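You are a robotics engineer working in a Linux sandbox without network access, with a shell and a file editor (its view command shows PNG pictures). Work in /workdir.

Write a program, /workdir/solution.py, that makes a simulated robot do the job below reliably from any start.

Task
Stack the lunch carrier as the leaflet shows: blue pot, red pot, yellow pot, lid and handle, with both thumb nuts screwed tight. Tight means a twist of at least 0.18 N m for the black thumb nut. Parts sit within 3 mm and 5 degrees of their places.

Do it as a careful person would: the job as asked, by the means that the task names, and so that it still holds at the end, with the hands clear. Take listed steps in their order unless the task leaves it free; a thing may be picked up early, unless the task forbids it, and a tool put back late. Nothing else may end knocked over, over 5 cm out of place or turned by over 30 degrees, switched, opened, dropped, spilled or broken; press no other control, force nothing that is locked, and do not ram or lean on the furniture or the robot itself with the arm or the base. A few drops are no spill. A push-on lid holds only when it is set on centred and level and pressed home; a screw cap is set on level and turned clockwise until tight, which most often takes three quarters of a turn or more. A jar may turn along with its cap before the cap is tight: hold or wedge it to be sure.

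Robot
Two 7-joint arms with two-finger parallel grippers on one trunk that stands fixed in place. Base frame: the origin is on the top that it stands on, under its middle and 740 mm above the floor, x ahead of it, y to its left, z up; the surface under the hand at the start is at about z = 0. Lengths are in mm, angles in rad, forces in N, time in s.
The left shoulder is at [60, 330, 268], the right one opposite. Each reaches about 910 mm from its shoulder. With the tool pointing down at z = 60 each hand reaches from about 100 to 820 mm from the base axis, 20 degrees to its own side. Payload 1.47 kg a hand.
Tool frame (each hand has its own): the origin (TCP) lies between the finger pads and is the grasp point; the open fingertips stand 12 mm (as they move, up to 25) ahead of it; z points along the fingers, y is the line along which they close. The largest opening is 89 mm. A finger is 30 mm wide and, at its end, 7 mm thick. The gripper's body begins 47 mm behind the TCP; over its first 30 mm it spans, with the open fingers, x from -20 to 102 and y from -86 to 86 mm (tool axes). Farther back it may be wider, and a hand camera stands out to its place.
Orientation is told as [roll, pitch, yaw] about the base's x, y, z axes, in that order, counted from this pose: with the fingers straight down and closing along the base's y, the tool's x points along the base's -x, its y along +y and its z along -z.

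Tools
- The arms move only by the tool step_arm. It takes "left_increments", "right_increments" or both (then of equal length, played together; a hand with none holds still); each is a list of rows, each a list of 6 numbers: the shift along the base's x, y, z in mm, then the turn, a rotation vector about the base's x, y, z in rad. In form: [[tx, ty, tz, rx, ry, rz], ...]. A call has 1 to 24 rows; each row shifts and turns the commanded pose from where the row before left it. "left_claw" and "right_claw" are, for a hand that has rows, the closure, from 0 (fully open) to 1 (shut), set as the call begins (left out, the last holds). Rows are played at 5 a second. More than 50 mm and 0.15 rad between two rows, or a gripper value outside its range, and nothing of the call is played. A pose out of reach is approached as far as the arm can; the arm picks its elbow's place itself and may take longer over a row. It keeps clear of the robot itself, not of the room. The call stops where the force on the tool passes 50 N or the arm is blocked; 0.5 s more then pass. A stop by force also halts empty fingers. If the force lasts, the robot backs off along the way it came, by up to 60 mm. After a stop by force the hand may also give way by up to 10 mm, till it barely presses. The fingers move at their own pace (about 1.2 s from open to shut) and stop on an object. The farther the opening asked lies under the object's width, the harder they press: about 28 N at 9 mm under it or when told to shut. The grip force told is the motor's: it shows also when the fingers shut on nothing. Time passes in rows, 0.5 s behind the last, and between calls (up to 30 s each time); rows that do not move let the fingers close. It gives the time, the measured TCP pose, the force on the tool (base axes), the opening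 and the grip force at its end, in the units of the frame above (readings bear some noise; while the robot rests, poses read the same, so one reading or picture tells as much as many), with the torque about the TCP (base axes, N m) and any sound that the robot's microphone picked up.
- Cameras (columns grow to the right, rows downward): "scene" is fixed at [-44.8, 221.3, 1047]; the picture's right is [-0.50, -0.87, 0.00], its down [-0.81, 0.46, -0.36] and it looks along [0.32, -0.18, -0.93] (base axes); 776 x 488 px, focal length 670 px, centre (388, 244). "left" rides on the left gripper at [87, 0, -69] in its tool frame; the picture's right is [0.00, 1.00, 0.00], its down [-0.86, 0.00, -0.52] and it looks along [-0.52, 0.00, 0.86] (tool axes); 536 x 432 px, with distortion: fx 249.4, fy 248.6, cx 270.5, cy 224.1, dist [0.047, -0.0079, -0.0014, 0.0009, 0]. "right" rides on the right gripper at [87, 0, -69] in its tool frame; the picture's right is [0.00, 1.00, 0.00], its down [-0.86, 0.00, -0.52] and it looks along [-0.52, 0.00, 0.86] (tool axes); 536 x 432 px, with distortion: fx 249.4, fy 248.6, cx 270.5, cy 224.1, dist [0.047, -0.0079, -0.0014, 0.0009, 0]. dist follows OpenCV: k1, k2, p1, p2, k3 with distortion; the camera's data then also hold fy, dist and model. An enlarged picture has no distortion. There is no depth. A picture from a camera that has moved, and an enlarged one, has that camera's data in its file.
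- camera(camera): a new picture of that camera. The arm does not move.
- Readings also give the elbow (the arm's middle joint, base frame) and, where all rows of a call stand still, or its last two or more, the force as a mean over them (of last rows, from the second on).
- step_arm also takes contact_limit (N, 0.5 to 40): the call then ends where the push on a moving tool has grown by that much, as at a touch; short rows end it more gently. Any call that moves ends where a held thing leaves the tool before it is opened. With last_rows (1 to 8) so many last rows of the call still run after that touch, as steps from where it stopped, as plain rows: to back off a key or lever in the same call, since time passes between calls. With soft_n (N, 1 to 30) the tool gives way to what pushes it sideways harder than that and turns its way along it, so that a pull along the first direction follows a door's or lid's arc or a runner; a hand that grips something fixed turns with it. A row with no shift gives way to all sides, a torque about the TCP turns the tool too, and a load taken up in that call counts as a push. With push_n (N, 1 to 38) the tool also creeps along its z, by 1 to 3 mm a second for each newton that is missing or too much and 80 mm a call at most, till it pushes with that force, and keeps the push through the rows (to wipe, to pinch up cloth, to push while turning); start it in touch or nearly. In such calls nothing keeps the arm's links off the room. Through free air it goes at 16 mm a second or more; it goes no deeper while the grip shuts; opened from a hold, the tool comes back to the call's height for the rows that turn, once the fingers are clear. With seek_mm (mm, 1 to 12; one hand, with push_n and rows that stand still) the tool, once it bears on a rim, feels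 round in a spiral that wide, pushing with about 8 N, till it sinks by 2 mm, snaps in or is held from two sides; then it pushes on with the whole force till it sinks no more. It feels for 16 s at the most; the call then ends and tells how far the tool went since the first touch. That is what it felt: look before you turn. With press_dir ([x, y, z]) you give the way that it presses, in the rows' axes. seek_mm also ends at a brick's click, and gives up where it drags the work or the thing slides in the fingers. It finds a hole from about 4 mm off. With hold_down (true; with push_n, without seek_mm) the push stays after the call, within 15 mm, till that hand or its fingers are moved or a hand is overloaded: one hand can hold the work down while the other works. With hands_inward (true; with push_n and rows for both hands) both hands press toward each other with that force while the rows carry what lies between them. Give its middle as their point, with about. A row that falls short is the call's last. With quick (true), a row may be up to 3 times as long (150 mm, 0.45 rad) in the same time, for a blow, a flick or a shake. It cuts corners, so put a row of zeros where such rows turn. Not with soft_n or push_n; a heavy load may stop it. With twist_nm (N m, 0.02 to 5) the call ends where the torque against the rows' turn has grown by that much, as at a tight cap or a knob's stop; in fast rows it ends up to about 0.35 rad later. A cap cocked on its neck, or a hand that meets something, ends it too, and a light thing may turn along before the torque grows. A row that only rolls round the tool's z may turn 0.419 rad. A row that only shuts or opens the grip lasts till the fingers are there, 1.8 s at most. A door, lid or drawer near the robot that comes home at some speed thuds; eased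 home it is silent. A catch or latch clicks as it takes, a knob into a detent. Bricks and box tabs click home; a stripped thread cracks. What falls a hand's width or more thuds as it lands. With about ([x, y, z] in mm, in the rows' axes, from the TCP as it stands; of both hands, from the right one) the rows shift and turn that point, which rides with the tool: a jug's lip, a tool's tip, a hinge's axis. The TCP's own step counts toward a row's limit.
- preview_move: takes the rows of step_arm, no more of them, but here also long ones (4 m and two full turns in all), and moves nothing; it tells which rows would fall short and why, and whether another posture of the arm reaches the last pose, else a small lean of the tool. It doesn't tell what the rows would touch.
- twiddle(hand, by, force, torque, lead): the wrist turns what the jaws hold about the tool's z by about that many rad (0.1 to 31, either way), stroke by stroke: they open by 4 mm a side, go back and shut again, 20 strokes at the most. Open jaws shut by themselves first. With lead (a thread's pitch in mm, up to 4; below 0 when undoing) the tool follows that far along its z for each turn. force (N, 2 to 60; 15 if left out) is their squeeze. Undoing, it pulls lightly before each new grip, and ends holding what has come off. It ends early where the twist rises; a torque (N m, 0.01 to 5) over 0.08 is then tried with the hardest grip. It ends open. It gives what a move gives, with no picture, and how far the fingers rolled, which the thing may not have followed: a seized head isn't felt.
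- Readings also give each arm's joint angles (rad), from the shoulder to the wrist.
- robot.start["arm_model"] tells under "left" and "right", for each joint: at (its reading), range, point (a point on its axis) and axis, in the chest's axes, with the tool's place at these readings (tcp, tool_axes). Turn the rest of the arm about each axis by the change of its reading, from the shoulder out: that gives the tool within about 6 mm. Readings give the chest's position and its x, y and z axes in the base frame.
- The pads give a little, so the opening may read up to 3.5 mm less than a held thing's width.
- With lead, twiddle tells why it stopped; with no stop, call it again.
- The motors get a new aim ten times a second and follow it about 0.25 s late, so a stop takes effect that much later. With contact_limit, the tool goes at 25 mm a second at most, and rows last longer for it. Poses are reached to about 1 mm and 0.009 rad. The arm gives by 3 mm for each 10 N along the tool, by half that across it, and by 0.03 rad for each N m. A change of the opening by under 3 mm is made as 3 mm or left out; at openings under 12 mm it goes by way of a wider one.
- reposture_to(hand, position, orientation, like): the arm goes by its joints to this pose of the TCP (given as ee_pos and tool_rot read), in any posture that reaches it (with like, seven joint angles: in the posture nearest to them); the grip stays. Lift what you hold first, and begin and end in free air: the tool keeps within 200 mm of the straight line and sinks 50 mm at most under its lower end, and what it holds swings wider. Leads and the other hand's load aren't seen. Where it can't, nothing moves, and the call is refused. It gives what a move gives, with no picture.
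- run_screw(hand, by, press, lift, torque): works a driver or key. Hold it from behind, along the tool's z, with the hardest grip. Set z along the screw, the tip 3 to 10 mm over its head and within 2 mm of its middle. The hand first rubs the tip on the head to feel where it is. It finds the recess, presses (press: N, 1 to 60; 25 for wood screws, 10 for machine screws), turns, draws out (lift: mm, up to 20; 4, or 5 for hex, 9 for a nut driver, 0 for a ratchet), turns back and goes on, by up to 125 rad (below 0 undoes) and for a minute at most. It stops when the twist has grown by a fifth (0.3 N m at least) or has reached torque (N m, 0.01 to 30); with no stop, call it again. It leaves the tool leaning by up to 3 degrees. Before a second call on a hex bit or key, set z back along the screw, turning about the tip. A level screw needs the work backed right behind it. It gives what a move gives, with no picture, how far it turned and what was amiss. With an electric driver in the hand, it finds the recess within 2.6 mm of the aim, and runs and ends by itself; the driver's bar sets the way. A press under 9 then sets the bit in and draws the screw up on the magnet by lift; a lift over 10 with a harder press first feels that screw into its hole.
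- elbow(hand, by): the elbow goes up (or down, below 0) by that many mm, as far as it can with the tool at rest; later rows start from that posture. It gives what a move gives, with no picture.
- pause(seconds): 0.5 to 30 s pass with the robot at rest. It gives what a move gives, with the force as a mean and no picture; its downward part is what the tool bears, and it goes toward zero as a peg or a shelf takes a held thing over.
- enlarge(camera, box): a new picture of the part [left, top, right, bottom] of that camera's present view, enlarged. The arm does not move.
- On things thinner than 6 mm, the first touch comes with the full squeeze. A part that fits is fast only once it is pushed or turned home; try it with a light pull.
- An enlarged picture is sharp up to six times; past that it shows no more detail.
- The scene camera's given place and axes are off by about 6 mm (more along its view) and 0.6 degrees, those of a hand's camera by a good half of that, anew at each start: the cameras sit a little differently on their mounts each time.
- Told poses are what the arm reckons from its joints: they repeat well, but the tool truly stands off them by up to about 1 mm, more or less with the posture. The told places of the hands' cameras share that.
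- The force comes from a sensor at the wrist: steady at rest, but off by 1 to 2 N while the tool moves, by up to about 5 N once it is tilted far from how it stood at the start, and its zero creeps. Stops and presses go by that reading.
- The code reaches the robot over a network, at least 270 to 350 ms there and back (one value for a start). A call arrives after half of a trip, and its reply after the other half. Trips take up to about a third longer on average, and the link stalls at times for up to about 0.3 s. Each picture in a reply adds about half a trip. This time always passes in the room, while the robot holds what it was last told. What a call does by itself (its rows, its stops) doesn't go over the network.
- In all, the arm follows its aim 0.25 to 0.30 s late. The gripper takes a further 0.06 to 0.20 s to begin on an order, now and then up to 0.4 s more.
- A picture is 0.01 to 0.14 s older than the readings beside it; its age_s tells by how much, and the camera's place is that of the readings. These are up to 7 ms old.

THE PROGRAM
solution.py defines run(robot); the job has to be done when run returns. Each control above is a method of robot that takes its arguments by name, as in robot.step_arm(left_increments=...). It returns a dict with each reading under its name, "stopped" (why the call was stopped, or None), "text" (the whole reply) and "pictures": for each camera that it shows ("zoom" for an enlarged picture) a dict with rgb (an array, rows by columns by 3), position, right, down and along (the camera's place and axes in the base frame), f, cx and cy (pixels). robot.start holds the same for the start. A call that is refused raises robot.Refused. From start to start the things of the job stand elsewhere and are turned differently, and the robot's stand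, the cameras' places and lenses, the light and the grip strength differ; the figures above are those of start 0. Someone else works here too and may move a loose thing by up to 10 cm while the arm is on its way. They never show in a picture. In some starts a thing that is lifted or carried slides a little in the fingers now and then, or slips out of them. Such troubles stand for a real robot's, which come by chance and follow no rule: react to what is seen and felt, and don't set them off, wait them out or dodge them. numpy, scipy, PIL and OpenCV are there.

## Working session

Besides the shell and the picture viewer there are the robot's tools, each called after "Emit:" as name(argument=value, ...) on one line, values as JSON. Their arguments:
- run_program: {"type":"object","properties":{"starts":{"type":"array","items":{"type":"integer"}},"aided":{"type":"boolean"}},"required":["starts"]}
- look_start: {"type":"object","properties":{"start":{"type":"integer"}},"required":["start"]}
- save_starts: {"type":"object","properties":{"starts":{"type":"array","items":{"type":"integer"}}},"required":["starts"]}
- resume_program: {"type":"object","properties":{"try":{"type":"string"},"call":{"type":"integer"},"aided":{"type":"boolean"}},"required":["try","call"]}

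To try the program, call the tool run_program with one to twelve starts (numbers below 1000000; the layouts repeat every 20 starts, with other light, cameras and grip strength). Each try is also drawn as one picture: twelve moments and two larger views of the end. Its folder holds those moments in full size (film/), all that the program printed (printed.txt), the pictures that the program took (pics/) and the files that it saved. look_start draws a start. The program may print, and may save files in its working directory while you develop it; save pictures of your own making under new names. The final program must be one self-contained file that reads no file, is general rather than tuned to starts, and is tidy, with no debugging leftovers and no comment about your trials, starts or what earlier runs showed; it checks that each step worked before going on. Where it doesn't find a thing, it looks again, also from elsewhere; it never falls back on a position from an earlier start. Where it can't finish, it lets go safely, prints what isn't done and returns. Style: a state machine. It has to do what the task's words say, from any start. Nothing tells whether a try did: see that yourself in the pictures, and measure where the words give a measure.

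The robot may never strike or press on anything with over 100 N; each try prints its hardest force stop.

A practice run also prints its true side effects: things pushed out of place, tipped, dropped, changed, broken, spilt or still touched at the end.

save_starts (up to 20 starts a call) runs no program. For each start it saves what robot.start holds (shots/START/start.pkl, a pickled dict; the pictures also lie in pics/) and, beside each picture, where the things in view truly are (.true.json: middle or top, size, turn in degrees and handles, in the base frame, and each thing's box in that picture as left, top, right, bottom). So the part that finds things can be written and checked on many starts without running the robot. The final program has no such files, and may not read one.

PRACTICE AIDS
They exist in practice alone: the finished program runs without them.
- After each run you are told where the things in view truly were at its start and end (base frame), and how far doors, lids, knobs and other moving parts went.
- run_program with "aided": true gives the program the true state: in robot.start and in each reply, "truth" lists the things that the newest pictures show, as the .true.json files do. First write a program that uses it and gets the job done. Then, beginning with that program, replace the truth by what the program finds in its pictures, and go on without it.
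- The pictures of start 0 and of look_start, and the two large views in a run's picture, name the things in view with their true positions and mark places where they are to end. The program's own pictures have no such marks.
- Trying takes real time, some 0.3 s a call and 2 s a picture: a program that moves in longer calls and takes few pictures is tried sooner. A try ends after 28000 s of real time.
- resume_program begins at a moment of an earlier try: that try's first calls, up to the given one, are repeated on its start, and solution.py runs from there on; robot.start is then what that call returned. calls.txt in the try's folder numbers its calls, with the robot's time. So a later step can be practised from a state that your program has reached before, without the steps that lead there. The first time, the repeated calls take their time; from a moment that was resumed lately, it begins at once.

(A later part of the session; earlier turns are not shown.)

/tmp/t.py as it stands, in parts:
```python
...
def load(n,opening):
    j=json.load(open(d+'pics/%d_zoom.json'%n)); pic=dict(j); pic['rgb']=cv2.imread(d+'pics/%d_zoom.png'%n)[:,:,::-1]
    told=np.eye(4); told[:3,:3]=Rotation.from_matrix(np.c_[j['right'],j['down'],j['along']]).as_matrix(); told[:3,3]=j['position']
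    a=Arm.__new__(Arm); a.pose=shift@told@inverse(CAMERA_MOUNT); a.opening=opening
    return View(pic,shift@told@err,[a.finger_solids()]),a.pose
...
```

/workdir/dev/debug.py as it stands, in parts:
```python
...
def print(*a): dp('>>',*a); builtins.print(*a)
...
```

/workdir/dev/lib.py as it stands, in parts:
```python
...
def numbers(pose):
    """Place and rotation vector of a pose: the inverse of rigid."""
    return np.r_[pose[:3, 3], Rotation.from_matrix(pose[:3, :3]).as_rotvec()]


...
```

Emit:
run_program(starts=[41,45,49,52,42,44,46,47,48,50,53,55], aided=true)

```text
start 41: the program ran to its end; ended at 942 s after 426 calls; force stops 0; side effects: none; picture: runs/022_start41/film.png
truly, at the start (base frame, mm): lunch carrier frame middle [400.0, 204.0, 88.0], turned 168.0 degrees; blue lunch pot middle [429.0, 459.0, 27.0], turned -85.0 degrees; red lunch pot middle [443.0, -35.0, 27.0], turned -90.0 degrees; yellow lunch pot middle [284.0, 447.0, 27.0], turned -85.0 degrees; white lunch pot lid middle [295.0, -7.0, 21.0], turned -90.0 degrees; carrying handle middle [390.0, -163.0, 41.0], turned 0.0 degrees; black thumb nut middle [344.0, -213.0, 8.0], turned -23.0 degrees; black thumb nut middle [130.0, -80.0, 8.0], turned 19.0 degrees; lunch carrier leaflet middle [635.0, 195.0, 133.0], turned -90.0 degrees; brown parts tray middle [370.0, -65.0, 9.0], turned -90.0 degrees; brown parts tray middle [356.0, 453.0, 7.0], turned -85.0 degrees
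truly, at the end (base frame, mm): lunch carrier frame middle [393.0, 207.0, 88.0], turned 167.0 degrees; blue lunch pot middle [393.0, 206.0, 28.0], turned -13.0 degrees; red lunch pot middle [393.0, 207.0, 68.0], turned -13.0 degrees; yellow lunch pot middle [393.0, 206.0, 109.0], turned 167.0 degrees; white lunch pot lid middle [393.0, 207.0, 140.0], turned 163.0 degrees; carrying handle middle [392.0, 207.0, 163.0], turned 167.0 degrees; black thumb nut middle [312.0, -118.0, 8.0], turned -31.0 degrees; black thumb nut middle [321.0, 224.0, 169.0], turned 57.0 degrees; brown parts tray middle [356.0, 453.0, 7.0], turned -85.0 degrees
nut: the fingers met something
nut: the fingers met something
nut: the fingers met something
nut: the fingers met something
Not done: nut, nut

start 45: the program ran to its end; ended at 566 s after 342 calls; force stops 0; side effects: none; picture: runs/022_start45/film.png
truly, at the start (base frame, mm): lunch carrier frame middle [414.0, 177.0, 88.0], turned 0.0 degrees; blue lunch pot middle [419.0, 404.0, 27.0], turned -88.0 degrees; red lunch pot middle [431.0, -89.0, 27.0], turned -86.0 degrees; yellow lunch pot middle [274.0, 456.0, 27.0], turned 99.0 degrees; white lunch pot lid middle [281.0, -71.0, 21.0], turned -86.0 degrees; carrying handle middle [387.0, -220.0, 41.0], turned 4.0 degrees; black thumb nut middle [82.0, -115.0, 8.0], turned 163.0 degrees; black thumb nut middle [249.0, -242.0, 13.0], turned -82.0 degrees; brown parts tray middle [360.0, -124.0, 9.0], turned -86.0 degrees; lunch carrier leaflet middle [634.0, 140.0, 133.0], turned -90.0 degrees; brown parts tray middle [346.0, 401.0, 7.0], turned -88.0 degrees
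truly, at the end (base frame, mm): lunch carrier frame middle [414.0, 177.0, 88.0], turned 0.0 degrees; blue lunch pot middle [414.0, 177.0, 28.0], turned 180.0 degrees; red lunch pot middle [414.0, 177.0, 68.0], turned 0.0 degrees; yellow lunch pot middle [415.0, 177.0, 108.0], turned 0.0 degrees; white lunch pot lid middle [415.0, 177.0, 140.0], turned 166.0 degrees; carrying handle middle [413.0, 177.0, 162.0], turned 179.0 degrees; black thumb nut middle [340.0, -110.0, 13.0], turned 107.0 degrees; black thumb nut middle [249.0, -242.0, 13.0], turned -82.0 degrees; brown parts tray middle [360.0, -124.0, 9.0], turned -86.0 degrees; lunch carrier leaflet middle [634.0, 140.0, 133.0], turned -90.0 degrees
nut: it is not where it was
nut: the hand did not get where it was to go
nut: it found no way there; nothing moved
nut: it found no way there; nothing moved
nut: it found no way there; nothing moved
nut: it found no way there; nothing moved
Not done: nut, nut, nut

start 49: the program ran to its end; ended at 1097 s after 555 calls; force stops 1, the hardest at 104 N; side effects: none; picture: runs/022_start49/film.png
truly, at the start (base frame, mm): lunch carrier frame middle [339.0, 104.0, 88.0], turned -179.0 degrees; blue lunch pot middle [371.0, 349.0, 27.0], turned -98.0 degrees; red lunch pot middle [393.0, -135.0, 27.0], turned -90.0 degrees; yellow lunch pot middle [226.0, 368.0, 27.0], turned -98.0 degrees; white lunch pot lid middle [245.0, -107.0, 21.0], turned -90.0 degrees; carrying handle middle [340.0, -263.0, 41.0], turned 0.0 degrees; black thumb nut middle [189.0, -274.0, 13.0], turned -116.0 degrees; black thumb nut middle [76.0, -235.0, 8.0], turned -71.0 degrees; lunch carrier leaflet middle [585.0, 95.0, 133.0], turned -90.0 degrees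; brown parts tray middle [320.0, -165.0, 9.0], turned -90.0 degrees; brown parts tray middle [299.0, 358.0, 7.0], turned -98.0 degrees
truly, at the end (base frame, mm): lunch carrier frame middle [338.0, 104.0, 88.0], turned 168.0 degrees; blue lunch pot middle [338.0, 104.0, 28.0], turned -12.0 degrees; red lunch pot middle [337.0, 106.0, 68.0], turned -12.0 degrees; yellow lunch pot middle [338.0, 105.0, 108.0], turned 168.0 degrees; white lunch pot lid middle [339.0, 107.0, 140.0], turned 146.0 degrees; carrying handle middle [338.0, 105.0, 162.0], turned 168.0 degrees; black thumb nut middle [265.0, 119.0, 170.0], turned -179.0 degrees; black thumb nut middle [410.0, 89.0, 169.0], turned 123.0 degrees; brown parts tray middle [299.0, 358.0, 7.0], turned -98.0 degrees
nut: the fingers met something
nut: the hand did not get where it was to go
The carrier is stacked and both nuts are tight.

start 52: the program ran to its end; ended at 1000 s after 484 calls; force stops 0; side effects: none; picture: runs/022_start52/film.png
truly, at the start (base frame, mm): lunch carrier frame middle [337.0, 147.0, 88.0], turned 35.0 degrees; blue lunch pot middle [375.0, 406.0, 27.0], turned -86.0 degrees; red lunch pot middle [393.0, -85.0, 27.0], turned -90.0 degrees; yellow lunch pot middle [229.0, 395.0, 27.0], turned -86.0 degrees; white lunch pot lid middle [245.0, -57.0, 21.0], turned -90.0 degrees; carrying handle middle [340.0, -213.0, 41.0], turned 0.0 degrees; black thumb nut middle [76.0, -162.0, 8.0], turned 11.0 degrees; black thumb nut middle [73.0, -231.0, 8.0], turned -66.0 degrees; lunch carrier leaflet middle [585.0, 145.0, 133.0], turned -90.0 degrees; brown parts tray middle [320.0, -115.0, 9.0], turned -90.0 degrees; brown parts tray middle [302.0, 401.0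, 7.0], turned -86.0 degrees
truly, at the end (base frame, mm): lunch carrier frame middle [338.0, 148.0, 88.0], turned 33.0 degrees; blue lunch pot middle [338.0, 148.0, 28.0], turned -147.0 degrees; red lunch pot middle [338.0, 149.0, 68.0], turned -147.0 degrees; yellow lunch pot middle [338.0, 148.0, 108.0], turned 33.0 degrees; white lunch pot lid middle [338.0, 148.0, 140.0], turned 159.0 degrees; carrying handle middle [338.0, 148.0, 162.0], turned 32.0 degrees; black thumb nut middle [276.0, 108.0, 170.0], turned -140.0 degrees; black thumb nut middle [400.0, 188.0, 169.0], turned 36.0 degrees; brown parts tray middle [302.0, 401.0, 7.0], turned -86.0 degrees
nut: it is not where it was
The carrier is stacked and both nuts are tight.

start 42: the program ran to its end; ended at 990 s after 487 calls; force stops 0; side effects: none; picture: runs/022_start42/film.png
truly, at the start (base frame, mm): lunch carrier frame middle [385.0, 207.0, 88.0], turned -66.0 degrees; blue lunch pot middle [435.0, 464.0, 27.0], turned -94.0 degrees; red lunch pot middle [443.0, -35.0, 27.0], turned -90.0 degrees; yellow lunch pot middle [289.0, 474.0, 27.0], turned -94.0 degrees; white lunch pot lid middle [295.0, -7.0, 21.0], turned -90.0 degrees; carrying handle middle [390.0, -163.0, 41.0], turned 0.0 degrees; black thumb nut middle [258.0, -157.0, 13.0], turned 118.0 degrees; black thumb nut middle [166.0, -167.0, 8.0], turned -80.0 degrees; lunch carrier leaflet middle [635.0, 195.0, 133.0], turned -90.0 degrees; brown parts tray middle [370.0, -65.0, 9.0], turned -90.0 degrees; brown parts tray middle [362.0, 469.0, 7.0], turned -94.0 degrees
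truly, at the end (base frame, mm): lunch carrier frame middle [384.0, 208.0, 88.0], turned -68.0 degrees; blue lunch pot middle [383.0, 208.0, 28.0], turned -68.0 degrees; red lunch pot middle [384.0, 208.0, 68.0], turned -68.0 degrees; yellow lunch pot middle [383.0, 208.0, 108.0], turned -68.0 degrees; white lunch pot lid middle [383.0, 209.0, 140.0], turned 166.0 degrees; carrying handle middle [384.0, 209.0, 162.0], turned 112.0 degrees; black thumb nut middle [412.0, 140.0, 170.0], turned 155.0 degrees; black thumb nut middle [356.0, 277.0, 169.0], turned 4.0 degrees; brown parts tray middle [362.0, 469.0, 7.0], turned -94.0 degrees
The carrier is stacked and both nuts are tight.

start 44: the program ran to its end; ended at 972 s after 463 calls; force stops 0; side effects: none; picture: runs/022_start44/film.png
truly, at the start (base frame, mm): lunch carrier frame middle [387.0, 158.0, 88.0], turned 27.0 degrees; blue lunch pot middle [426.0, 410.0, 27.0], turned -95.0 degrees; red lunch pot middle [430.0, -101.0, 27.0], turned -87.0 degrees; yellow lunch pot middle [281.0, 423.0, 27.0], turned -95.0 degrees; white lunch pot lid middle [281.0, -81.0, 21.0], turned -87.0 degrees; carrying handle middle [384.0, -232.0, 41.0], turned 3.0 degrees; black thumb nut middle [285.0, -199.0, 13.0], turned -85.0 degrees; black thumb nut middle [196.0, -211.0, 8.0], turned -134.0 degrees; lunch carrier leaflet middle [632.0, 128.0, 133.0], turned -90.0 degrees; brown parts tray middle [359.0, -135.0, 9.0], turned -87.0 degrees; brown parts tray middle [354.0, 417.0, 7.0], turned -95.0 degrees
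truly, at the end (base frame, mm): lunch carrier frame middle [377.0, 161.0, 88.0], turned 19.0 degrees; blue lunch pot middle [378.0, 161.0, 28.0], turned -160.0 degrees; red lunch pot middle [377.0, 162.0, 68.0], turned -161.0 degrees; yellow lunch pot middle [378.0, 161.0, 108.0], turned 19.0 degrees; white lunch pot lid middle [379.0, 161.0, 140.0], turned 160.0 degrees; carrying handle middle [377.0, 161.0, 162.0], turned 19.0 degrees; black thumb nut middle [308.0, 136.0, 170.0], turned -135.0 degrees; black thumb nut middle [447.0, 185.0, 169.0], turned -17.0 degrees; brown parts tray middle [354.0, 417.0, 7.0], turned -95.0 degrees
The carrier is stacked and both nuts are tight.

start 46: the program ran to its end; ended at 973 s after 476 calls; force stops 0; side effects: none; picture: runs/022_start46/film.png
truly, at the start (base frame, mm): lunch carrier frame middle [364.0, 128.0, 88.0], turned 177.0 degrees; blue lunch pot middle [424.0, 376.0, 27.0], turned -95.0 degrees; red lunch pot middle [443.0, -85.0, 27.0], turned -90.0 degrees; yellow lunch pot middle [279.0, 388.0, 27.0], turned -95.0 degrees; white lunch pot lid middle [295.0, -57.0, 21.0], turned -90.0 degrees; carrying handle middle [390.0, -213.0, 41.0], turned 0.0 degrees; black thumb nut middle [242.0, -203.0, 13.0], turned 7.0 degrees; black thumb nut middle [157.0, -158.0, 8.0], turned 113.0 degrees; lunch carrier leaflet middle [635.0, 145.0, 133.0], turned -90.0 degrees; brown parts tray middle [370.0, -115.0, 9.0], turned -90.0 degrees; brown parts tray middle [352.0, 382.0, 7.0], turned -95.0 degrees
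truly, at the end (base frame, mm): lunch carrier frame middle [362.0, 128.0, 88.0], turned 175.0 degrees; blue lunch pot middle [362.0, 127.0, 28.0], turned -5.0 degrees; red lunch pot middle [362.0, 128.0, 68.0], turned -5.0 degrees; yellow lunch pot middle [362.0, 128.0, 108.0], turned 175.0 degrees; white lunch pot lid middle [363.0, 129.0, 140.0], turned 156.0 degrees; carrying handle middle [361.0, 128.0, 162.0], turned 175.0 degrees; black thumb nut middle [436.0, 122.0, 170.0], turned -82.0 degrees; black thumb nut middle [288.0, 135.0, 170.0], turned -172.0 degrees; brown parts tray middle [352.0, 382.0, 7.0], turned -95.0 degrees
nut: the fingers met something
The carrier is stacked and both nuts are tight.

start 47: the program ran to its end; ended at 922 s after 468 calls; force stops 0; side effects: none; picture: runs/022_start47/film.png
truly, at the start (base frame, mm): lunch carrier frame middle [312.0, 148.0, 88.0], turned 11.0 degrees; blue lunch pot middle [416.0, 406.0, 27.0], turned -87.0 degrees; red lunch pot middle [443.0, -85.0, 27.0], turned -90.0 degrees; yellow lunch pot middle [270.0, 397.0, 27.0], turned -87.0 degrees; white lunch pot lid middle [295.0, -57.0, 21.0], turned -90.0 degrees; carrying handle middle [390.0, -213.0, 41.0], turned 0.0 degrees; black thumb nut middle [320.0, -155.0, 13.0], turned -90.0 degrees; black thumb nut middle [116.0, -208.0, 8.0], turned -104.0 degrees; lunch carrier leaflet middle [635.0, 145.0, 133.0], turned -90.0 degrees; brown parts tray middle [370.0, -115.0, 9.0], turned -90.0 degrees; brown parts tray middle [343.0, 402.0, 7.0], turned -87.0 degrees
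truly, at the end (base frame, mm): lunch carrier frame middle [309.0, 149.0, 88.0], turned 7.0 degrees; blue lunch pot middle [310.0, 150.0, 28.0], turned -173.0 degrees; red lunch pot middle [309.0, 149.0, 68.0], turned 7.0 degrees; yellow lunch pot middle [309.0, 150.0, 108.0], turned 7.0 degrees; white lunch pot lid middle [309.0, 150.0, 140.0], turned 156.0 degrees; carrying handle middle [309.0, 150.0, 162.0], turned -174.0 degrees; black thumb nut middle [383.0, 158.0, 169.0], turned 161.0 degrees; black thumb nut middle [236.0, 141.0, 170.0], turned 74.0 degrees; brown parts tray middle [343.0, 402.0, 7.0], turned -87.0 degrees
The carrier is stacked and both nuts are tight.

start 48: the program ran to its end; ended at 978 s after 484 calls; force stops 0; side effects: none; picture: runs/022_start48/film.png
truly, at the start (base frame, mm): lunch carrier frame middle [350.0, 96.0, 88.0], turned 22.0 degrees; blue lunch pot middle [417.0, 368.0, 27.0], turned -90.0 degrees; red lunch pot middle [446.0, -138.0, 27.0], turned -90.0 degrees; yellow lunch pot middle [264.0, 409.0, 27.0], turned -80.0 degrees; white lunch pot lid middle [298.0, -110.0, 21.0], turned -90.0 degrees; carrying handle middle [393.0, -266.0, 41.0], turned 0.0 degrees; black thumb nut middle [268.0, -218.0, 13.0], turned 167.0 degrees; black thumb nut middle [183.0, -218.0, 8.0], turned 0.0 degrees; brown parts tray middle [373.0, -168.0, 9.0], turned -90.0 degrees; lunch carrier leaflet middle [635.0, 95.0, 133.0], turned -90.0 degrees; brown parts tray middle [344.0, 368.0, 7.0], turned -90.0 degrees
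truly, at the end (base frame, mm): lunch carrier frame middle [348.0, 96.0, 88.0], turned 19.0 degrees; blue lunch pot middle [348.0, 95.0, 28.0], turned -161.0 degrees; red lunch pot middle [348.0, 96.0, 68.0], turned -161.0 degrees; yellow lunch pot middle [348.0, 96.0, 108.0], turned 19.0 degrees; white lunch pot lid middle [348.0, 96.0, 140.0], turned -95.0 degrees; carrying handle middle [348.0, 97.0, 162.0], turned 19.0 degrees; black thumb nut middle [278.0, 71.0, 170.0], turned 108.0 degrees; black thumb nut middle [418.0, 120.0, 169.0], turned -92.0 degrees; brown parts tray middle [344.0, 368.0, 7.0], turned -90.0 degrees
lid: it is not where it was
The carrier is stacked and both nuts are tight.

start 50: the program ran to its end; ended at 1028 s after 517 calls; force stops 0; side effects: none; picture: runs/022_start50/film.png
truly, at the start (base frame, mm): lunch carrier frame middle [319.0, 157.0, 88.0], turned 97.0 degrees; blue lunch pot middle [418.0, 430.0, 27.0], turned -88.0 degrees; red lunch pot middle [443.0, -85.0, 27.0], turned -90.0 degrees; yellow lunch pot middle [272.0, 425.0, 27.0], turned -88.0 degrees; white lunch pot lid middle [295.0, -57.0, 21.0], turned -90.0 degrees; carrying handle middle [390.0, -213.0, 41.0], turned 0.0 degrees; black thumb nut middle [246.0, -171.0, 13.0], turned -81.0 degrees; black thumb nut middle [138.0, -172.0, 8.0], turned 81.0 degrees; lunch carrier leaflet middle [635.0, 145.0, 133.0], turned -90.0 degrees; brown parts tray middle [370.0, -115.0, 9.0], turned -90.0 degrees; brown parts tray middle [345.0, 428.0, 7.0], turned -88.0 degrees
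truly, at the end (base frame, mm): lunch carrier frame middle [321.0, 156.0, 88.0], turned 96.0 degrees; blue lunch pot middle [321.0, 156.0, 28.0], turned -84.0 degrees; red lunch pot middle [320.0, 157.0, 68.0], turned -84.0 degrees; yellow lunch pot middle [321.0, 156.0, 108.0], turned 96.0 degrees; white lunch pot lid middle [321.0, 155.0, 140.0], turned 162.0 degrees; carrying handle middle [320.0, 157.0, 162.0], turned 96.0 degrees; black thumb nut middle [328.0, 82.0, 170.0], turned -72.0 degrees; black thumb nut middle [313.0, 230.0, 169.0], turned -107.0 degrees; brown parts tray middle [345.0, 428.0, 7.0], turned -88.0 degrees
nut: the fingers met something
The carrier is stacked and both nuts are tight.

start 53: the program ran to its end; ended at 508 s after 282 calls; force stops 0; side effects: none; picture: runs/022_start53/film.png
truly, at the start (base frame, mm): lunch carrier frame middle [351.0, 151.0, 88.0], turned -6.0 degrees; blue lunch pot middle [427.0, 403.0, 27.0], turned -85.0 degrees; red lunch pot middle [443.0, -85.0, 27.0], turned -90.0 degrees; yellow lunch pot middle [281.0, 391.0, 27.0], turned -85.0 degrees; white lunch pot lid middle [295.0, -57.0, 21.0], turned -90.0 degrees; carrying handle middle [390.0, -213.0, 41.0], turned 0.0 degrees; black thumb nut middle [154.0, -154.0, 8.0], turned -79.0 degrees; black thumb nut middle [77.0, -196.0, 8.0], turned -135.0 degrees; brown parts tray middle [370.0, -115.0, 9.0], turned -90.0 degrees; lunch carrier leaflet middle [635.0, 145.0, 133.0], turned -90.0 degrees; brown parts tray middle [354.0, 397.0, 7.0], turned -85.0 degrees
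truly, at the end (base frame, mm): lunch carrier frame middle [352.0, 152.0, 88.0], turned -4.0 degrees; blue lunch pot middle [352.0, 151.0, 28.0], turned 176.0 degrees; red lunch pot middle [442.0, -83.0, 27.0], turned -89.0 degrees; yellow lunch pot middle [281.0, 391.0, 27.0], turned -85.0 degrees; white lunch pot lid middle [295.0, -57.0, 21.0], turned -90.0 degrees; carrying handle middle [390.0, -213.0, 41.0], turned 0.0 degrees; brown parts tray middle [354.0, 397.0, 7.0], turned -85.0 degrees
red pot: it does not go down into its seat
red pot: it does not go down into its seat
red pot: it does not go down into its seat
red pot: it does not go down into its seat
red pot: it does not go down into its seat
red pot: it does not go down into its seat
red pot: it does not go down into its seat
red pot: it does not go down into its seat
Not done: red pot, yellow pot, lid, handle, nut, nut, nut

start 55: the program ran to its end; ended at 947 s after 484 calls; force stops 0; side effects: none; picture: runs/022_start55/film.png
truly, at the start (base frame, mm): lunch carrier frame middle [421.0, 153.0, 88.0], turned -53.0 degrees; blue lunch pot middle [431.0, 414.0, 27.0], turned -94.0 degrees; red lunch pot middle [443.0, -85.0, 27.0], turned -90.0 degrees; yellow lunch pot middle [275.0, 483.0, 27.0], turned 112.0 degrees; white lunch pot lid middle [295.0, -57.0, 21.0], turned -90.0 degrees; carrying handle middle [390.0, -213.0, 41.0], turned 0.0 degrees; black thumb nut middle [181.0, -230.0, 8.0], turned -162.0 degrees; black thumb nut middle [179.0, -112.0, 8.0], turned -168.0 degrees; brown parts tray middle [370.0, -115.0, 9.0], turned -90.0 degrees; lunch carrier leaflet middle [635.0, 145.0, 133.0], turned -90.0 degrees
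truly, at the end (base frame, mm): lunch carrier frame middle [420.0, 152.0, 88.0], turned -54.0 degrees; blue lunch pot middle [421.0, 152.0, 28.0], turned -54.0 degrees; red lunch pot middle [420.0, 152.0, 68.0], turned -55.0 degrees; yellow lunch pot middle [420.0, 151.0, 108.0], turned 126.0 degrees; white lunch pot lid middle [420.0, 152.0, 140.0], turned 173.0 degrees; carrying handle middle [420.0, 152.0, 162.0], turned 125.0 degrees; black thumb nut middle [377.0, 212.0, 169.0], turned -162.0 degrees; black thumb nut middle [464.0, 92.0, 170.0], turned -131.0 degrees; brown parts tray middle [358.0, 419.0, 7.0], turned -94.0 degrees
lid: the hand did not get where it was to go
The carrier is stacked and both nuts are tight.
```

```bash
cd /workdir; grep -n -B8 -A6 "did not get" runs/022_start49/dbg.txt | cut -c1-200; grep -n "force on the tool passed\|blocked\|N;" runs/022_start49/log.txt | cut -c1-330
```

```text
210-   ! step_arm stopped in row 10 (right hand): the force on the tool change [195.3, -266.1, 38.8] [0.5, -1.2, -0.3] 35.6
211-   m71 NUT [ 195.2 -266.8   37.8]/0.3/t0.5 sc 0.67 n 125  [194,-267,44]/-108/t0 [415,105,169]/133/t0
212-   slid [-0.7  0.5  0.2 -0.1 -0.1 -0.4] held [ 4.2  0.2 33.5] open 28.1
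213-726s aim nut
214-   true frame [341,104,88]/-179/t0 part [210,-217,216]/-108/t0 [415,105,169]/133/t0
215-726s put_down nut
216-   extra {'stops so far': '1, the hardest at 104 N'}
217-   ! step_arm stopped in row 10 (right hand): the force on the tool passed [284.4, -60.1, 79.2] [0.2, -0.7, -1.1] 28.1
218:>> nut: the hand did not get where it was to go
219-729s recover nut
220-   extra {'stops so far': '1, the hardest at 104 N'}
221-   m72 NUT [282.8 -65.1 236.8]/9.0/t2.8 sc 0.65 n 120  [282,-65,244]/-99/t3 [415,106,169]/134/t0
222-   slid [-0.  -0.2  0.4 -1.6  0.  -8.9] held [ 4.2 -0.  33.9] open 27.6
223-734s aim nut
224-   true frame [341,105,88]/-179/t0 part [282,-65,244]/-99/t3 [415,106,169]/134/t0
253:728.9 step_arm r n10 {} | [284.4, -60.1, 79.2] [0.005, -0.237, -1.892] F[0.2, -0.7, -1.1] T[0.05, 0.05, 0.0] op28.1 q3 0.60 q7 -0.24 stopped in row 10 (right hand): the force on the tool passed its limit at 104 N (the readings are from after the stop); the commanded pose is now the measured one
```

```bash
cd /workdir && sed -n 20,75p runs/022_start53/dbg.txt | cut -c1-180
```

```text
   m9 FRAME [350.8 151.5   0.7]/173.7/t0.0 sc 0.57 n 518 [0.58, 0.55] 
   m10 POT [350.1 151.5 152.7]/-6.5/t0.2 sc 0.65 n 171  
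   slid [-0.5 -0.3  0.1 -0.  -0.  -0.1] held [ 0.2 50.1 54.6] open 6.7
   true frame [351,151,88]/-6/t0 part [351,151,175]/174/t0
64s thread blue pot
67s lower blue pot
   ! step_arm stopped in row 9 (left hand): the force on the tool changed  [356.2, 205.1, 56.4] [0.0, 0.1, -2.4] 6.7
   m11 POT [351.5 150.9   6.6]/-6.0/t0.2 sc 0.59 n 171  
   slid [ 0.3  0.1 -0.7 -0.  -0.   0.1] held [ 0.5 50.2 54. ] open 6.7
83s inspect blue pot
   m12 POT [351.8 151.2   6.8]/-5.9/t0.3 sc 0.53 n 260  
   true frame [351,151,88]/-6/t0 part [352,151,28]/174/t0
86s search red pot
95s approach red pot
   extra {'right hand out of reach, approached as far as the arm can': 'row 1'}
   true frame [351,151,88]/-6/t0 part [443,-85,27]/-90/t0
106s calibrate red pot
   m13 POT [446.6 -91.7  -9.1]/89.8/t0.1 sc 0.74 n 248  
   m14 POT [441.4 -95.6  -5.8]/89.6/t0.1 sc 0.71 n 268  
   m15 POT [437.5 -80.9  -8.4]/89.7/t0.4 sc 0.74 n 249  
   m16 POT [441.3 -74.1  -6.9]/89.5/t0.4 sc 0.71 n 272  
120s approach red pot
   m17 POT [443.9 -84.9  12. ]/90.0/t0.1 sc 0.76 n 198  
   true frame [351,151,88]/-6/t0 part [443,-85,27]/-90/t0
130s pick red pot
   m18 POT [439.6 -84.5  43.8]/90.0/t4.2 sc 0.74 n 168  
   slid [ 0.8 -3.3  4.5  4.8  0.1 -0.6] held [ 0.6 50.4 53. ] open 6.3
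138s aim red pot
   m19 carrier [352.2 152.5   5.7]/173.7/t0.3 sc 0.47 n 490  
   m20 POT [352.2 153.  184.1]/173.5/t0.2 sc 0.71 n 169  
   slid [-1.1  0.9  0.7  0.2 -0.2  0.1] held [-0.5 51.2 53.7] open 6.3
   m21 FRAME [352.  152.9   1.9]/173.8/t0.2 sc 0.47 n 380 [0.46, 0.49] 
   m22 POT [351.5 152.3 154.4]/174.0/t0.3 sc 0.70 n 170  
   slid [ 0.5  0.6  0.2  0.   0.1 -0. ] held [ 0.  51.8 53.8] open 6.3
   true frame [351,151,88]/-6/t0 part [351,151,168]/-6/t0
157s thread red pot
159s lower red pot
   ! step_arm stopped in row 6 (right hand): the force on the tool changed [345.7, 96.1, 101.8] [0.5, -0.2, -2.0] 6.3
   m23 POT [352.4 151.4  52.9]/173.9/t0.1 sc 0.68 n 170  
   slid [-0.7 -0.5 -0.3  0.1  0.1  0.2] held [-0.7 51.3 53.5] open 6.3
   ! step_arm stopped in row 3 (right hand): the force on the tool changed [345.2, 97.6, 102.0] [0.4, 0.2, -1.8] 6.3
   m24 POT [351.8 152.8  53.1]/173.8/t0.1 sc 0.67 n 168  
   slid [ 0.1 -0.1  0.   0.  -0.1  0.1] held [-0.6 51.2 53.5] open 6.3
   ! step_arm stopped in row 4 (right hand): the force on the tool changed [345.3, 97.5, 101.8] [0.0, -0.1, -1.8] 6.3
   m25 POT [351.9 152.7  53. ]/173.9/t0.1 sc 0.66 n 168  
   slid [ 0.1 -0.1 -0.1  0.   0.  -0.1] held [-0.5 51.1 53.4] open 6.3
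   ! step_arm stopped in row 3 (right hand): the force on the tool changed [345.4, 97.3, 101.8] [0.3, 0.1, -2.1] 6.3
   m26 POT [352.  152.9  53.2]/173.8/t0.4 sc 0.66 n 168  
   slid [ 0.1  0.1  0.1  0.   0.  -0. ] held [-0.4 51.1 53.6] open 6.3
>> red pot: it does not go down into its seat
178s recover red pot
   m27 POT [351.7 153.2 220. ]/174.0/t0.4 sc 0.72 n 170  
   slid [ 0.4  0.3  0.5  0.1  0.2 -0.1] held [-0.1 51.4 54.1] open 6.3
184s aim red pot
   extra {'right hand out of reach, approached as far as the arm can': 'row 1'}
   m28 carrier [352.3 152.3   5.9]/174.0/t0.3 sc 0.47 n 489  
```

```bash
cd /workdir && ls runs/022_start53/pics | head -40 | tr '\n' ' '; python - <<'E'
import pickle,glob,sys
exec(open('dev/lib.py').read())
np.set_printoptions(precision=2,suppress=True,linewidth=200)
for f in sorted(glob.glob('runs/02[02]_start*')):
    k=pickle.load(open(sorted(glob.glob(f+'/state_*'))[-1],'rb'))
    print(f[-2:],*[(n[0],numbers(a)*[1,1,1,1e3,1e3,1e3],b[:3,3]) for n,(a,b,c) in k['arms'].items()])
E
cat dev/t_cal.py | head -30; sed -n 245,256p runs/022_start49/log.txt | cut -c1-200
```

```text
000_left.json 000_left.png 000_right.json 000_right.png 000_scene.json 000_scene.png 004_zoom.json 004_zoom.png 007_zoom.json 007_zoom.png 012_zoom.json 012_zoom.png 015_zoom.json 015_zoom.png 017_zoom.json 017_zoom.png 020_zoom.json 020_zoom.png 024_zoom.json 024_zoom.png 030_zoom.json 030_zoom.png 033_zoom.json 033_zoom.png 035_zoom.json 035_zoom.png 036_zoom.json 036_zoom.png 039_zoom.json 039_zoom.png 050_zoom.json 050_zoom.png 057_zoom.json 057_zoom.png 061_zoom.json 061_zoom.png 069_zoom.json 069_zoom.png 071_zoom.json 071_zoom.png 21 ('l', array([-0.36, -0.23,  1.51,  0.59,  0.17, -1.8 ]), array([-0.98, -0.91, -0.44])) ('r', array([-0.14, -2.44, -3.47,  9.56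, -0.08,  0.56]), array([-0.4 , -0.67, -0.5 ]))
23 ('l', array([-0.22, -0.58, -4.4 ,  0.77, -2.35, -0.67]), array([ 0.8 ,  0.48, -0.14])) ('r', array([-0.93,  0.92,  8.86, -0.33, -2.39,  3.11]), array([ 0.49,  0.61, -0.19]))
25 ('l', array([ 3.13, -2.  ,  1.34,  6.43,  3.31, -0.41]), array([ 0.67,  0.65, -0.25])) ('r', array([ 0.34, -0.39,  6.69, -2.24, -1.99,  1.38]), array([ 0.57,  0.37, -0.17]))
29 ('l', array([-1.44, -3.58, -2.1 ,  8.76, -3.31, -5.56]), array([-1.04, -0.11, -0.26])) ('r', array([ 2.46, -1.4 , -2.19,  4.02,  0.98, -2.4 ]), array([-0.71, -0.32, -0.22]))
31 ('l', array([-0.88,  0.02, -5.53, -0.28,  3.67,  0.29]), array([-0.92, -0.23, -0.18])) ('r', array([-2.04, -1.05,  3.39, -0.16, -0.98,  1.36]), array([-0.64, -0.45, -0.31]))
32 ('l', array([-3.07, -0.46, -2.36,  3.66,  1.7 , -1.6 ]), array([-1.14,  0.25, -0.06])) ('r', array([-1.01,  1.37,  1.07,  2.92, -0.7 , -1.96]), array([-0.68, -0.17, -0.  ]))
34 ('l', array([-2.51,  3.86,  2.97,  4.98,  1.57,  1.71]), array([-1.28, -0.15, -0.22])) ('r', array([-1.83,  2.34,  0.58, -0.04,  2.71,  2.61]), array([-0.42, -0.72, -0.5 ]))
37 ('l', array([ 0.89,  2.13,  7.4 ,  8.97, -0.63,  1.06]), array([ 0.61, -0.8 , -0.33])) ('r', array([-7.17,  1.94, -5.41, -1.23,  0.19,  4.55]), array([ 0.76, -0.49, -0.39]))
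41 ('l', array([ 2.21,  1.68, -3.59,  4.16,  1.57, -1.53]), array([ 1.47,  0.34, -0.49])) ('r', array([ 0.81,  0.48,  6.42,  6.13, -6.74,  0.31]), array([ 1.02,  0.6 , -0.44]))
42 ('l', array([ 0.01,  1.22, -0.45,  2.05,  5.  , -3.27]), array([ 0.22,  1.55, -0.14])) ('r', array([-1.7 ,  0.61,  2.46,  4.23,  2.76,  2.51]), array([ 0.11,  0.65, -0.22]))
44 ('l', array([-2.72, -2.44, -0.29,  1.9 ,  0.96, -4.93]), array([-0.77, -1.16, -0.25])) ('r', array([ 2.32, -2.62, -2.48,  5.12, -2.07,  0.09]), array([-0.03, -1.16, -0.7 ]))
45 ('l', array([ 1.93,  2.79,  0.36, -2.55,  0.28,  1.62]), array([-1.02,  0.06, -0.18])) ('r', array([ 2.09,  1.18, -7.02,  2.35, -2.47, -1.04]), array([-0.39, -0.23, -0.2 ]))
46 ('l', array([-0.46,  1.34, -3.57, -8.36,  2.04, -0.09]), array([ 1.19, -0.28,  0.12])) ('r', array([-2.49,  0.98, -1.26, -3.18,  0.8 , -0.22]), array([ 0.87,  0.15, -0.26]))
47 ('l', array([-0.98,  1.07, -1.64,  4.42, -1.79, -2.28]), array([-0.34,  1.23, -0.23])) ('r', array([ 5.34, -0.51, -5.87, -1.05,  1.29, -3.8 ]), array([-0.36,  0.66, -0.41]))
48 ('l', array([ 3.15, -0.98,  3.36,  2.36,  2.2 , -0.11]), array([ 1.19, -0.75, -0.38])) ('r', array([-2.08, -0.47, -3.84,  4.92, -4.58, -4.01]), array([ 0.96, -0.5 , -0.63]))
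49 ('l', array([-3.23, -0.9 , -9.91,  3.12,  0.2 , -2.6 ]), array([ 0.99, -0.78,  1.99])) ('r', array([ 5.14,  1.22,  3.67,  4.37, -3.12, -3.31]), array([ 0.96, -0.28, -0.23]))
50 ('l', array([-0.39,  2.82, -2.22, -0.78,  5.63,  1.45]), array([-0.45, -1.29, -0.49])) ('r', array([ 0.98, -0.75,  5.31, -0.74,  4.2 ,  0.94]), array([-0.03, -1.02, -0.51]))
52 ('l', array([ 0.55,  2.63,  0.26,  5.61,  0.42, -3.2 ]), array([-1.04,  0.66, -0.23])) ('r', array([-3.21,  0.07, -0.14,  4.6 , -0.75, -0.84]), array([-0.82,  0.4 , -0.45]))
53 ('l', array([-0.16, -0.34, -3.41,  2.76,  1.56,  0.09]), array([-1.1 , -0.75, -0.26])) ('r', array([  5.94,  -0.4 , -14.81,  -1.58,   6.47,  -3.16]), array([-0.31, -0.13,  5.84]))
55 ('l', array([ 0.55, -1.44,  6.16,  2.01, -2.84, -3.74]), array([-1.08, -0.16, -0.05])) ('r', array([ 0.51,  2.33, -2.35,  5.03, -0.03, -0.72]), array([-0.57, -0.8 , -0.43]))
import sys,glob,pickle,time; sys.path.insert(0,'dev')
from lib import *
np.set_printoptions(precision=2,suppress=True,linewidth=200)
rng=np.random.default_rng(1)
for f in sorted(glob.glob('runs/*/survey.pkl')):
    S=pickle.load(open(f,'rb'))
    for hand,(P,VV) in S['cal'].items():
        V=[View(v['pic'],v['cam'],v['block']) for v in VV]; t0=time.time()
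        g=P@rigid(*rng.normal(size=2)*3,0,rz=rng.normal()*.01)
        pose,err=calibrate(POT,V,g)
        for v in V: v.camera=v.camera@err
        off=np.array([ (v['cam']-v['tool']@CAMERA_MOUNT)[:3,3] for v in VV])
        e=numbers(err); 
        print(f[-13:-11],hand[0],'d',(pose-P)[:3,3],'yaw %.1f'%np.degrees(wrap(yaw_of(pose)-yaw_of(P))),'mount',e[:3],e[3:]*1e3,'sc',np.array([assess(POT,[v],pose).score for v in V]),'off',off.mean(0),off.std(0).max().round(2),'%.1f'%(time.time()-t0))
704.2 step_arm r n14 {'right_claw': 0.0} | [385.9, -170.5, 323.6] [-0.003, 0.348, -1.403] F[-0.1, -0.5, -0.9] T[0.1, -0.02, 0.0] op88.8 q3 -0.06 q7 -1.55 
708.6 step_arm r n7 {'right_claw': 0.0} | [194.9, -201.8, 323.8] [0.002, 0.347, -1.396] F[0.3, -0.6, -1.0] T[0.14, 0.03, 0.02] op88.8 q3 0.00 q7 -1.42 
714.2 step_arm r n13 {'right_claw': 0.6} | [199.3, -253.1, 83.7] [-0.005, -0.3, -1.887] F[0.3, -0.4, -0.8] T[0.01, 0.07, -0.01] op35.6 q3 0.70 q7 -0.87 
716.6 step_arm r n1 {} | [198.1, -258.3, 63.3] [0.0, -0.304, -1.888] F[0.1, -0.7, -1.0] T[0.05, 0.06, 0.0] op35.6 q3 0.51 q7 -0.72 
719.6 step_arm r n10 {'contact_limit': 3} | [195.3, -266.1, 38.8] [0.005, -0.295, -1.89] F[0.5, -1.2, -0.3] T[0.06, 0.07, 0.0] op35.6 q3 0.40 q7 -0.64 stopped in row 10 (right hand): the force on the 
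721.3 step_arm r n1 {'right_claw': 1.0} | [195.5, -265.7, 39.0] [0.005, -0.295, -1.89] F[0.1, -0.6, -0.9] T[0.05, 0.03, 0.0] op28.1 q3 0.40 q7 -0.64 
723.1 step_arm r n5 {} | [196.7, -261.1, 71.0] [0.002, -0.3, -1.888] F[0.0, -1.0, -1.2] T[0.09, 0.03, 0.0] op28.1 q3 0.37 q7 -0.66 
725.8 step_arm r n4 {} | [212.6, -210.6, 242.3] [0.002, -0.3, -1.888] F[0.1, -0.9, -1.3] T[0.07, 0.05, 0.0] op28.1 q3 0.33 q7 -0.67 
728.9 step_arm r n10 {} | [284.4, -60.1, 79.2] [0.005, -0.237, -1.892] F[0.2, -0.7, -1.1] T[0.05, 0.05, 0.0] op28.1 q3 0.60 q7 -0.24 stopped in row 10 (right hand): the force on the tool passed its li
734.5 step_arm r n24 {} | [283.9, -61.1, 270.7] [0.007, -0.246, -1.895] F[0.2, -0.4, -1.2] T[0.01, 0.05, -0.01] op27.6 q3 0.53 q7 -0.42 
740.5 step_arm r n20 {} | [273.6, -151.5, 57.7] [0.023, -0.297, 0.043] F[0.2, -0.5, -1.1] T[0.06, -0.01, 0.02] op27.6 q3 0.17 q7 -2.02 
744.2 step_arm r n23 {'contact_limit': 2.5} | [274.4, -150.5, 39.2] [0.019, -0.29, 0.042] F[-0.1, -0.6, -0.4] T[0.07, -0.03, 0.03] op27.6 q3 0.32 q7 -1.90 stopped in row 14 (right hand): the force on 
```

```bash
cd /workdir && ls runs/022_start49/film/; grep -n "^1[01][0-9]\.\|^9[0-9]\." runs/022_start53/log.txt | cut -c1-230; python - <<'E'
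import json
for n in ('061','069','071'):
    pass
import glob
for f in sorted(glob.glob('/workdir/runs/022_start53/pics/*zoom.json'))[12:18]:
    d=json.load(open(f)); print(f[-13:],d.get('position'),d.get('age_s'))
E
sed -n 50,72p runs/022_start53/calls.txt | tr '\n' ';'
```

```text
00_0s.png
01_38s.png
02_84s.png
03_133s.png
04_195s.png
05_278s.png
06_351s.png
07_492s.png
08_674s.png
09_830s.png
10_971s.png
11_1097s.png
29:91.1 step_arm l n14 {} | [300.3, 480.8, 339.0] [0.002, -0.002, 1.501] F[0.1, 0.3, 0.0] T[-0.04, 0.0, 0.01] op88.8 q3 -0.59 q7 -1.67 
30:94.9 step_arm r n14 {'right_claw': 0.0} | [412.3, -139.6, 324.1] [0.0, 0.351, 0.003] F[0.1, 0.1, 0.5] T[-0.01, -0.01, 0.0] op88.8 q3 -1.22 q7 -2.75 
31:99.9 elbow r n0 {'hand': 'right', 'by': 400} | [412.2, -139.9, 324.0] [0.0, 0.351, 0.002] F[0.1, -0.1, 0.5] T[0.01, -0.02, -0.01] op88.8 q3 -1.22 q7 -2.75 
32:103.6 step_arm r n14 {} | [299.5, -479.7, 340.1] [0.002, 0.0, -1.501] F[0.2, 0.1, 0.5] T[-0.01, 0.04, 0.01] op88.8 q3 -0.64 q7 -1.56 
33:105.8 reposture_to r n0 {'hand': 'right', 'position': [299.5, -479.7, 340.1], 'like': [-0.5, -0.7, 0.0, 2.2, 0.0, 1.5, -2.0], 'orientation': [0.0, 0.0, -1.501]} | [300.0, -480.2, 340.0] [-0.002, -0.003, -1.505] F[-0.1, 0.1, 0.5
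34:109.5 step_arm r n12 {} | [495.5, -89.5, 176.1] [0.005, 0.4, 0.059] F[0.0, 0.3, -0.1] T[-0.05, 0.01, 0.02] op88.8 q3 0.24 q7 -2.74 
35:112.9 step_arm r n10 {} | [446.2, -88.4, 129.1] [0.0, -0.096, -1.152] F[0.3, -0.1, 0.7] T[0.0, 0.04, 0.01] op88.8 q3 0.19 q7 -1.29 
36:116.3 step_arm r n10 {} | [411.1, -128.4, 116.0] [0.0, 0.398, -2.346] F[-0.1, 0.0, 0.4] T[-0.01, 0.02, 0.0] op88.8 q3 0.18 q7 -0.76 
37:119.7 step_arm r n10 {} | [462.7, -100.8, 183.1] [0.006, 0.003, 2.627] F[0.0, -0.3, 0.4] T[0.03, 0.0, 0.01] op88.8 q3 0.55 q7 1.06 
050_zoom.json [444.0, 203.0, 126.8] 0.049
057_zoom.json [421.8, 145.1, 357.7] 0.036
061_zoom.json [356.8, -139.1, 413.0] 0.033
069_zoom.json [444.8, -91.8, 268.1] 0.034
071_zoom.json [410.6, -6.8, 185.2] 0.025
074_zoom.json [448.2, -90.2, 207.4] 0.05
50 105.8 s reposture_to;51 106.1 s preview_move;52 109.5 s step_arm;53 109.8 s enlarge;54 112.9 s step_arm;55 113.2 s enlarge;56 116.3 s step_arm;57 116.6 s enlarge;58 119.7 s step_arm;59 120.0 s enlarge;60 123.9 s preview_move;61 129.6 s step_arm;62 129.9 s enlarge;63 131.7 s step_arm;64 134.7 s step_arm;65 136.3 s step_arm;66 138.2 s step_arm;67 138.6 s enlarge;68 143.9 s step_arm;69 144.3 s enlarge;70 148.0 s step_arm;71 148.3 s enlarge;72 149.5 s enlarge;
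```

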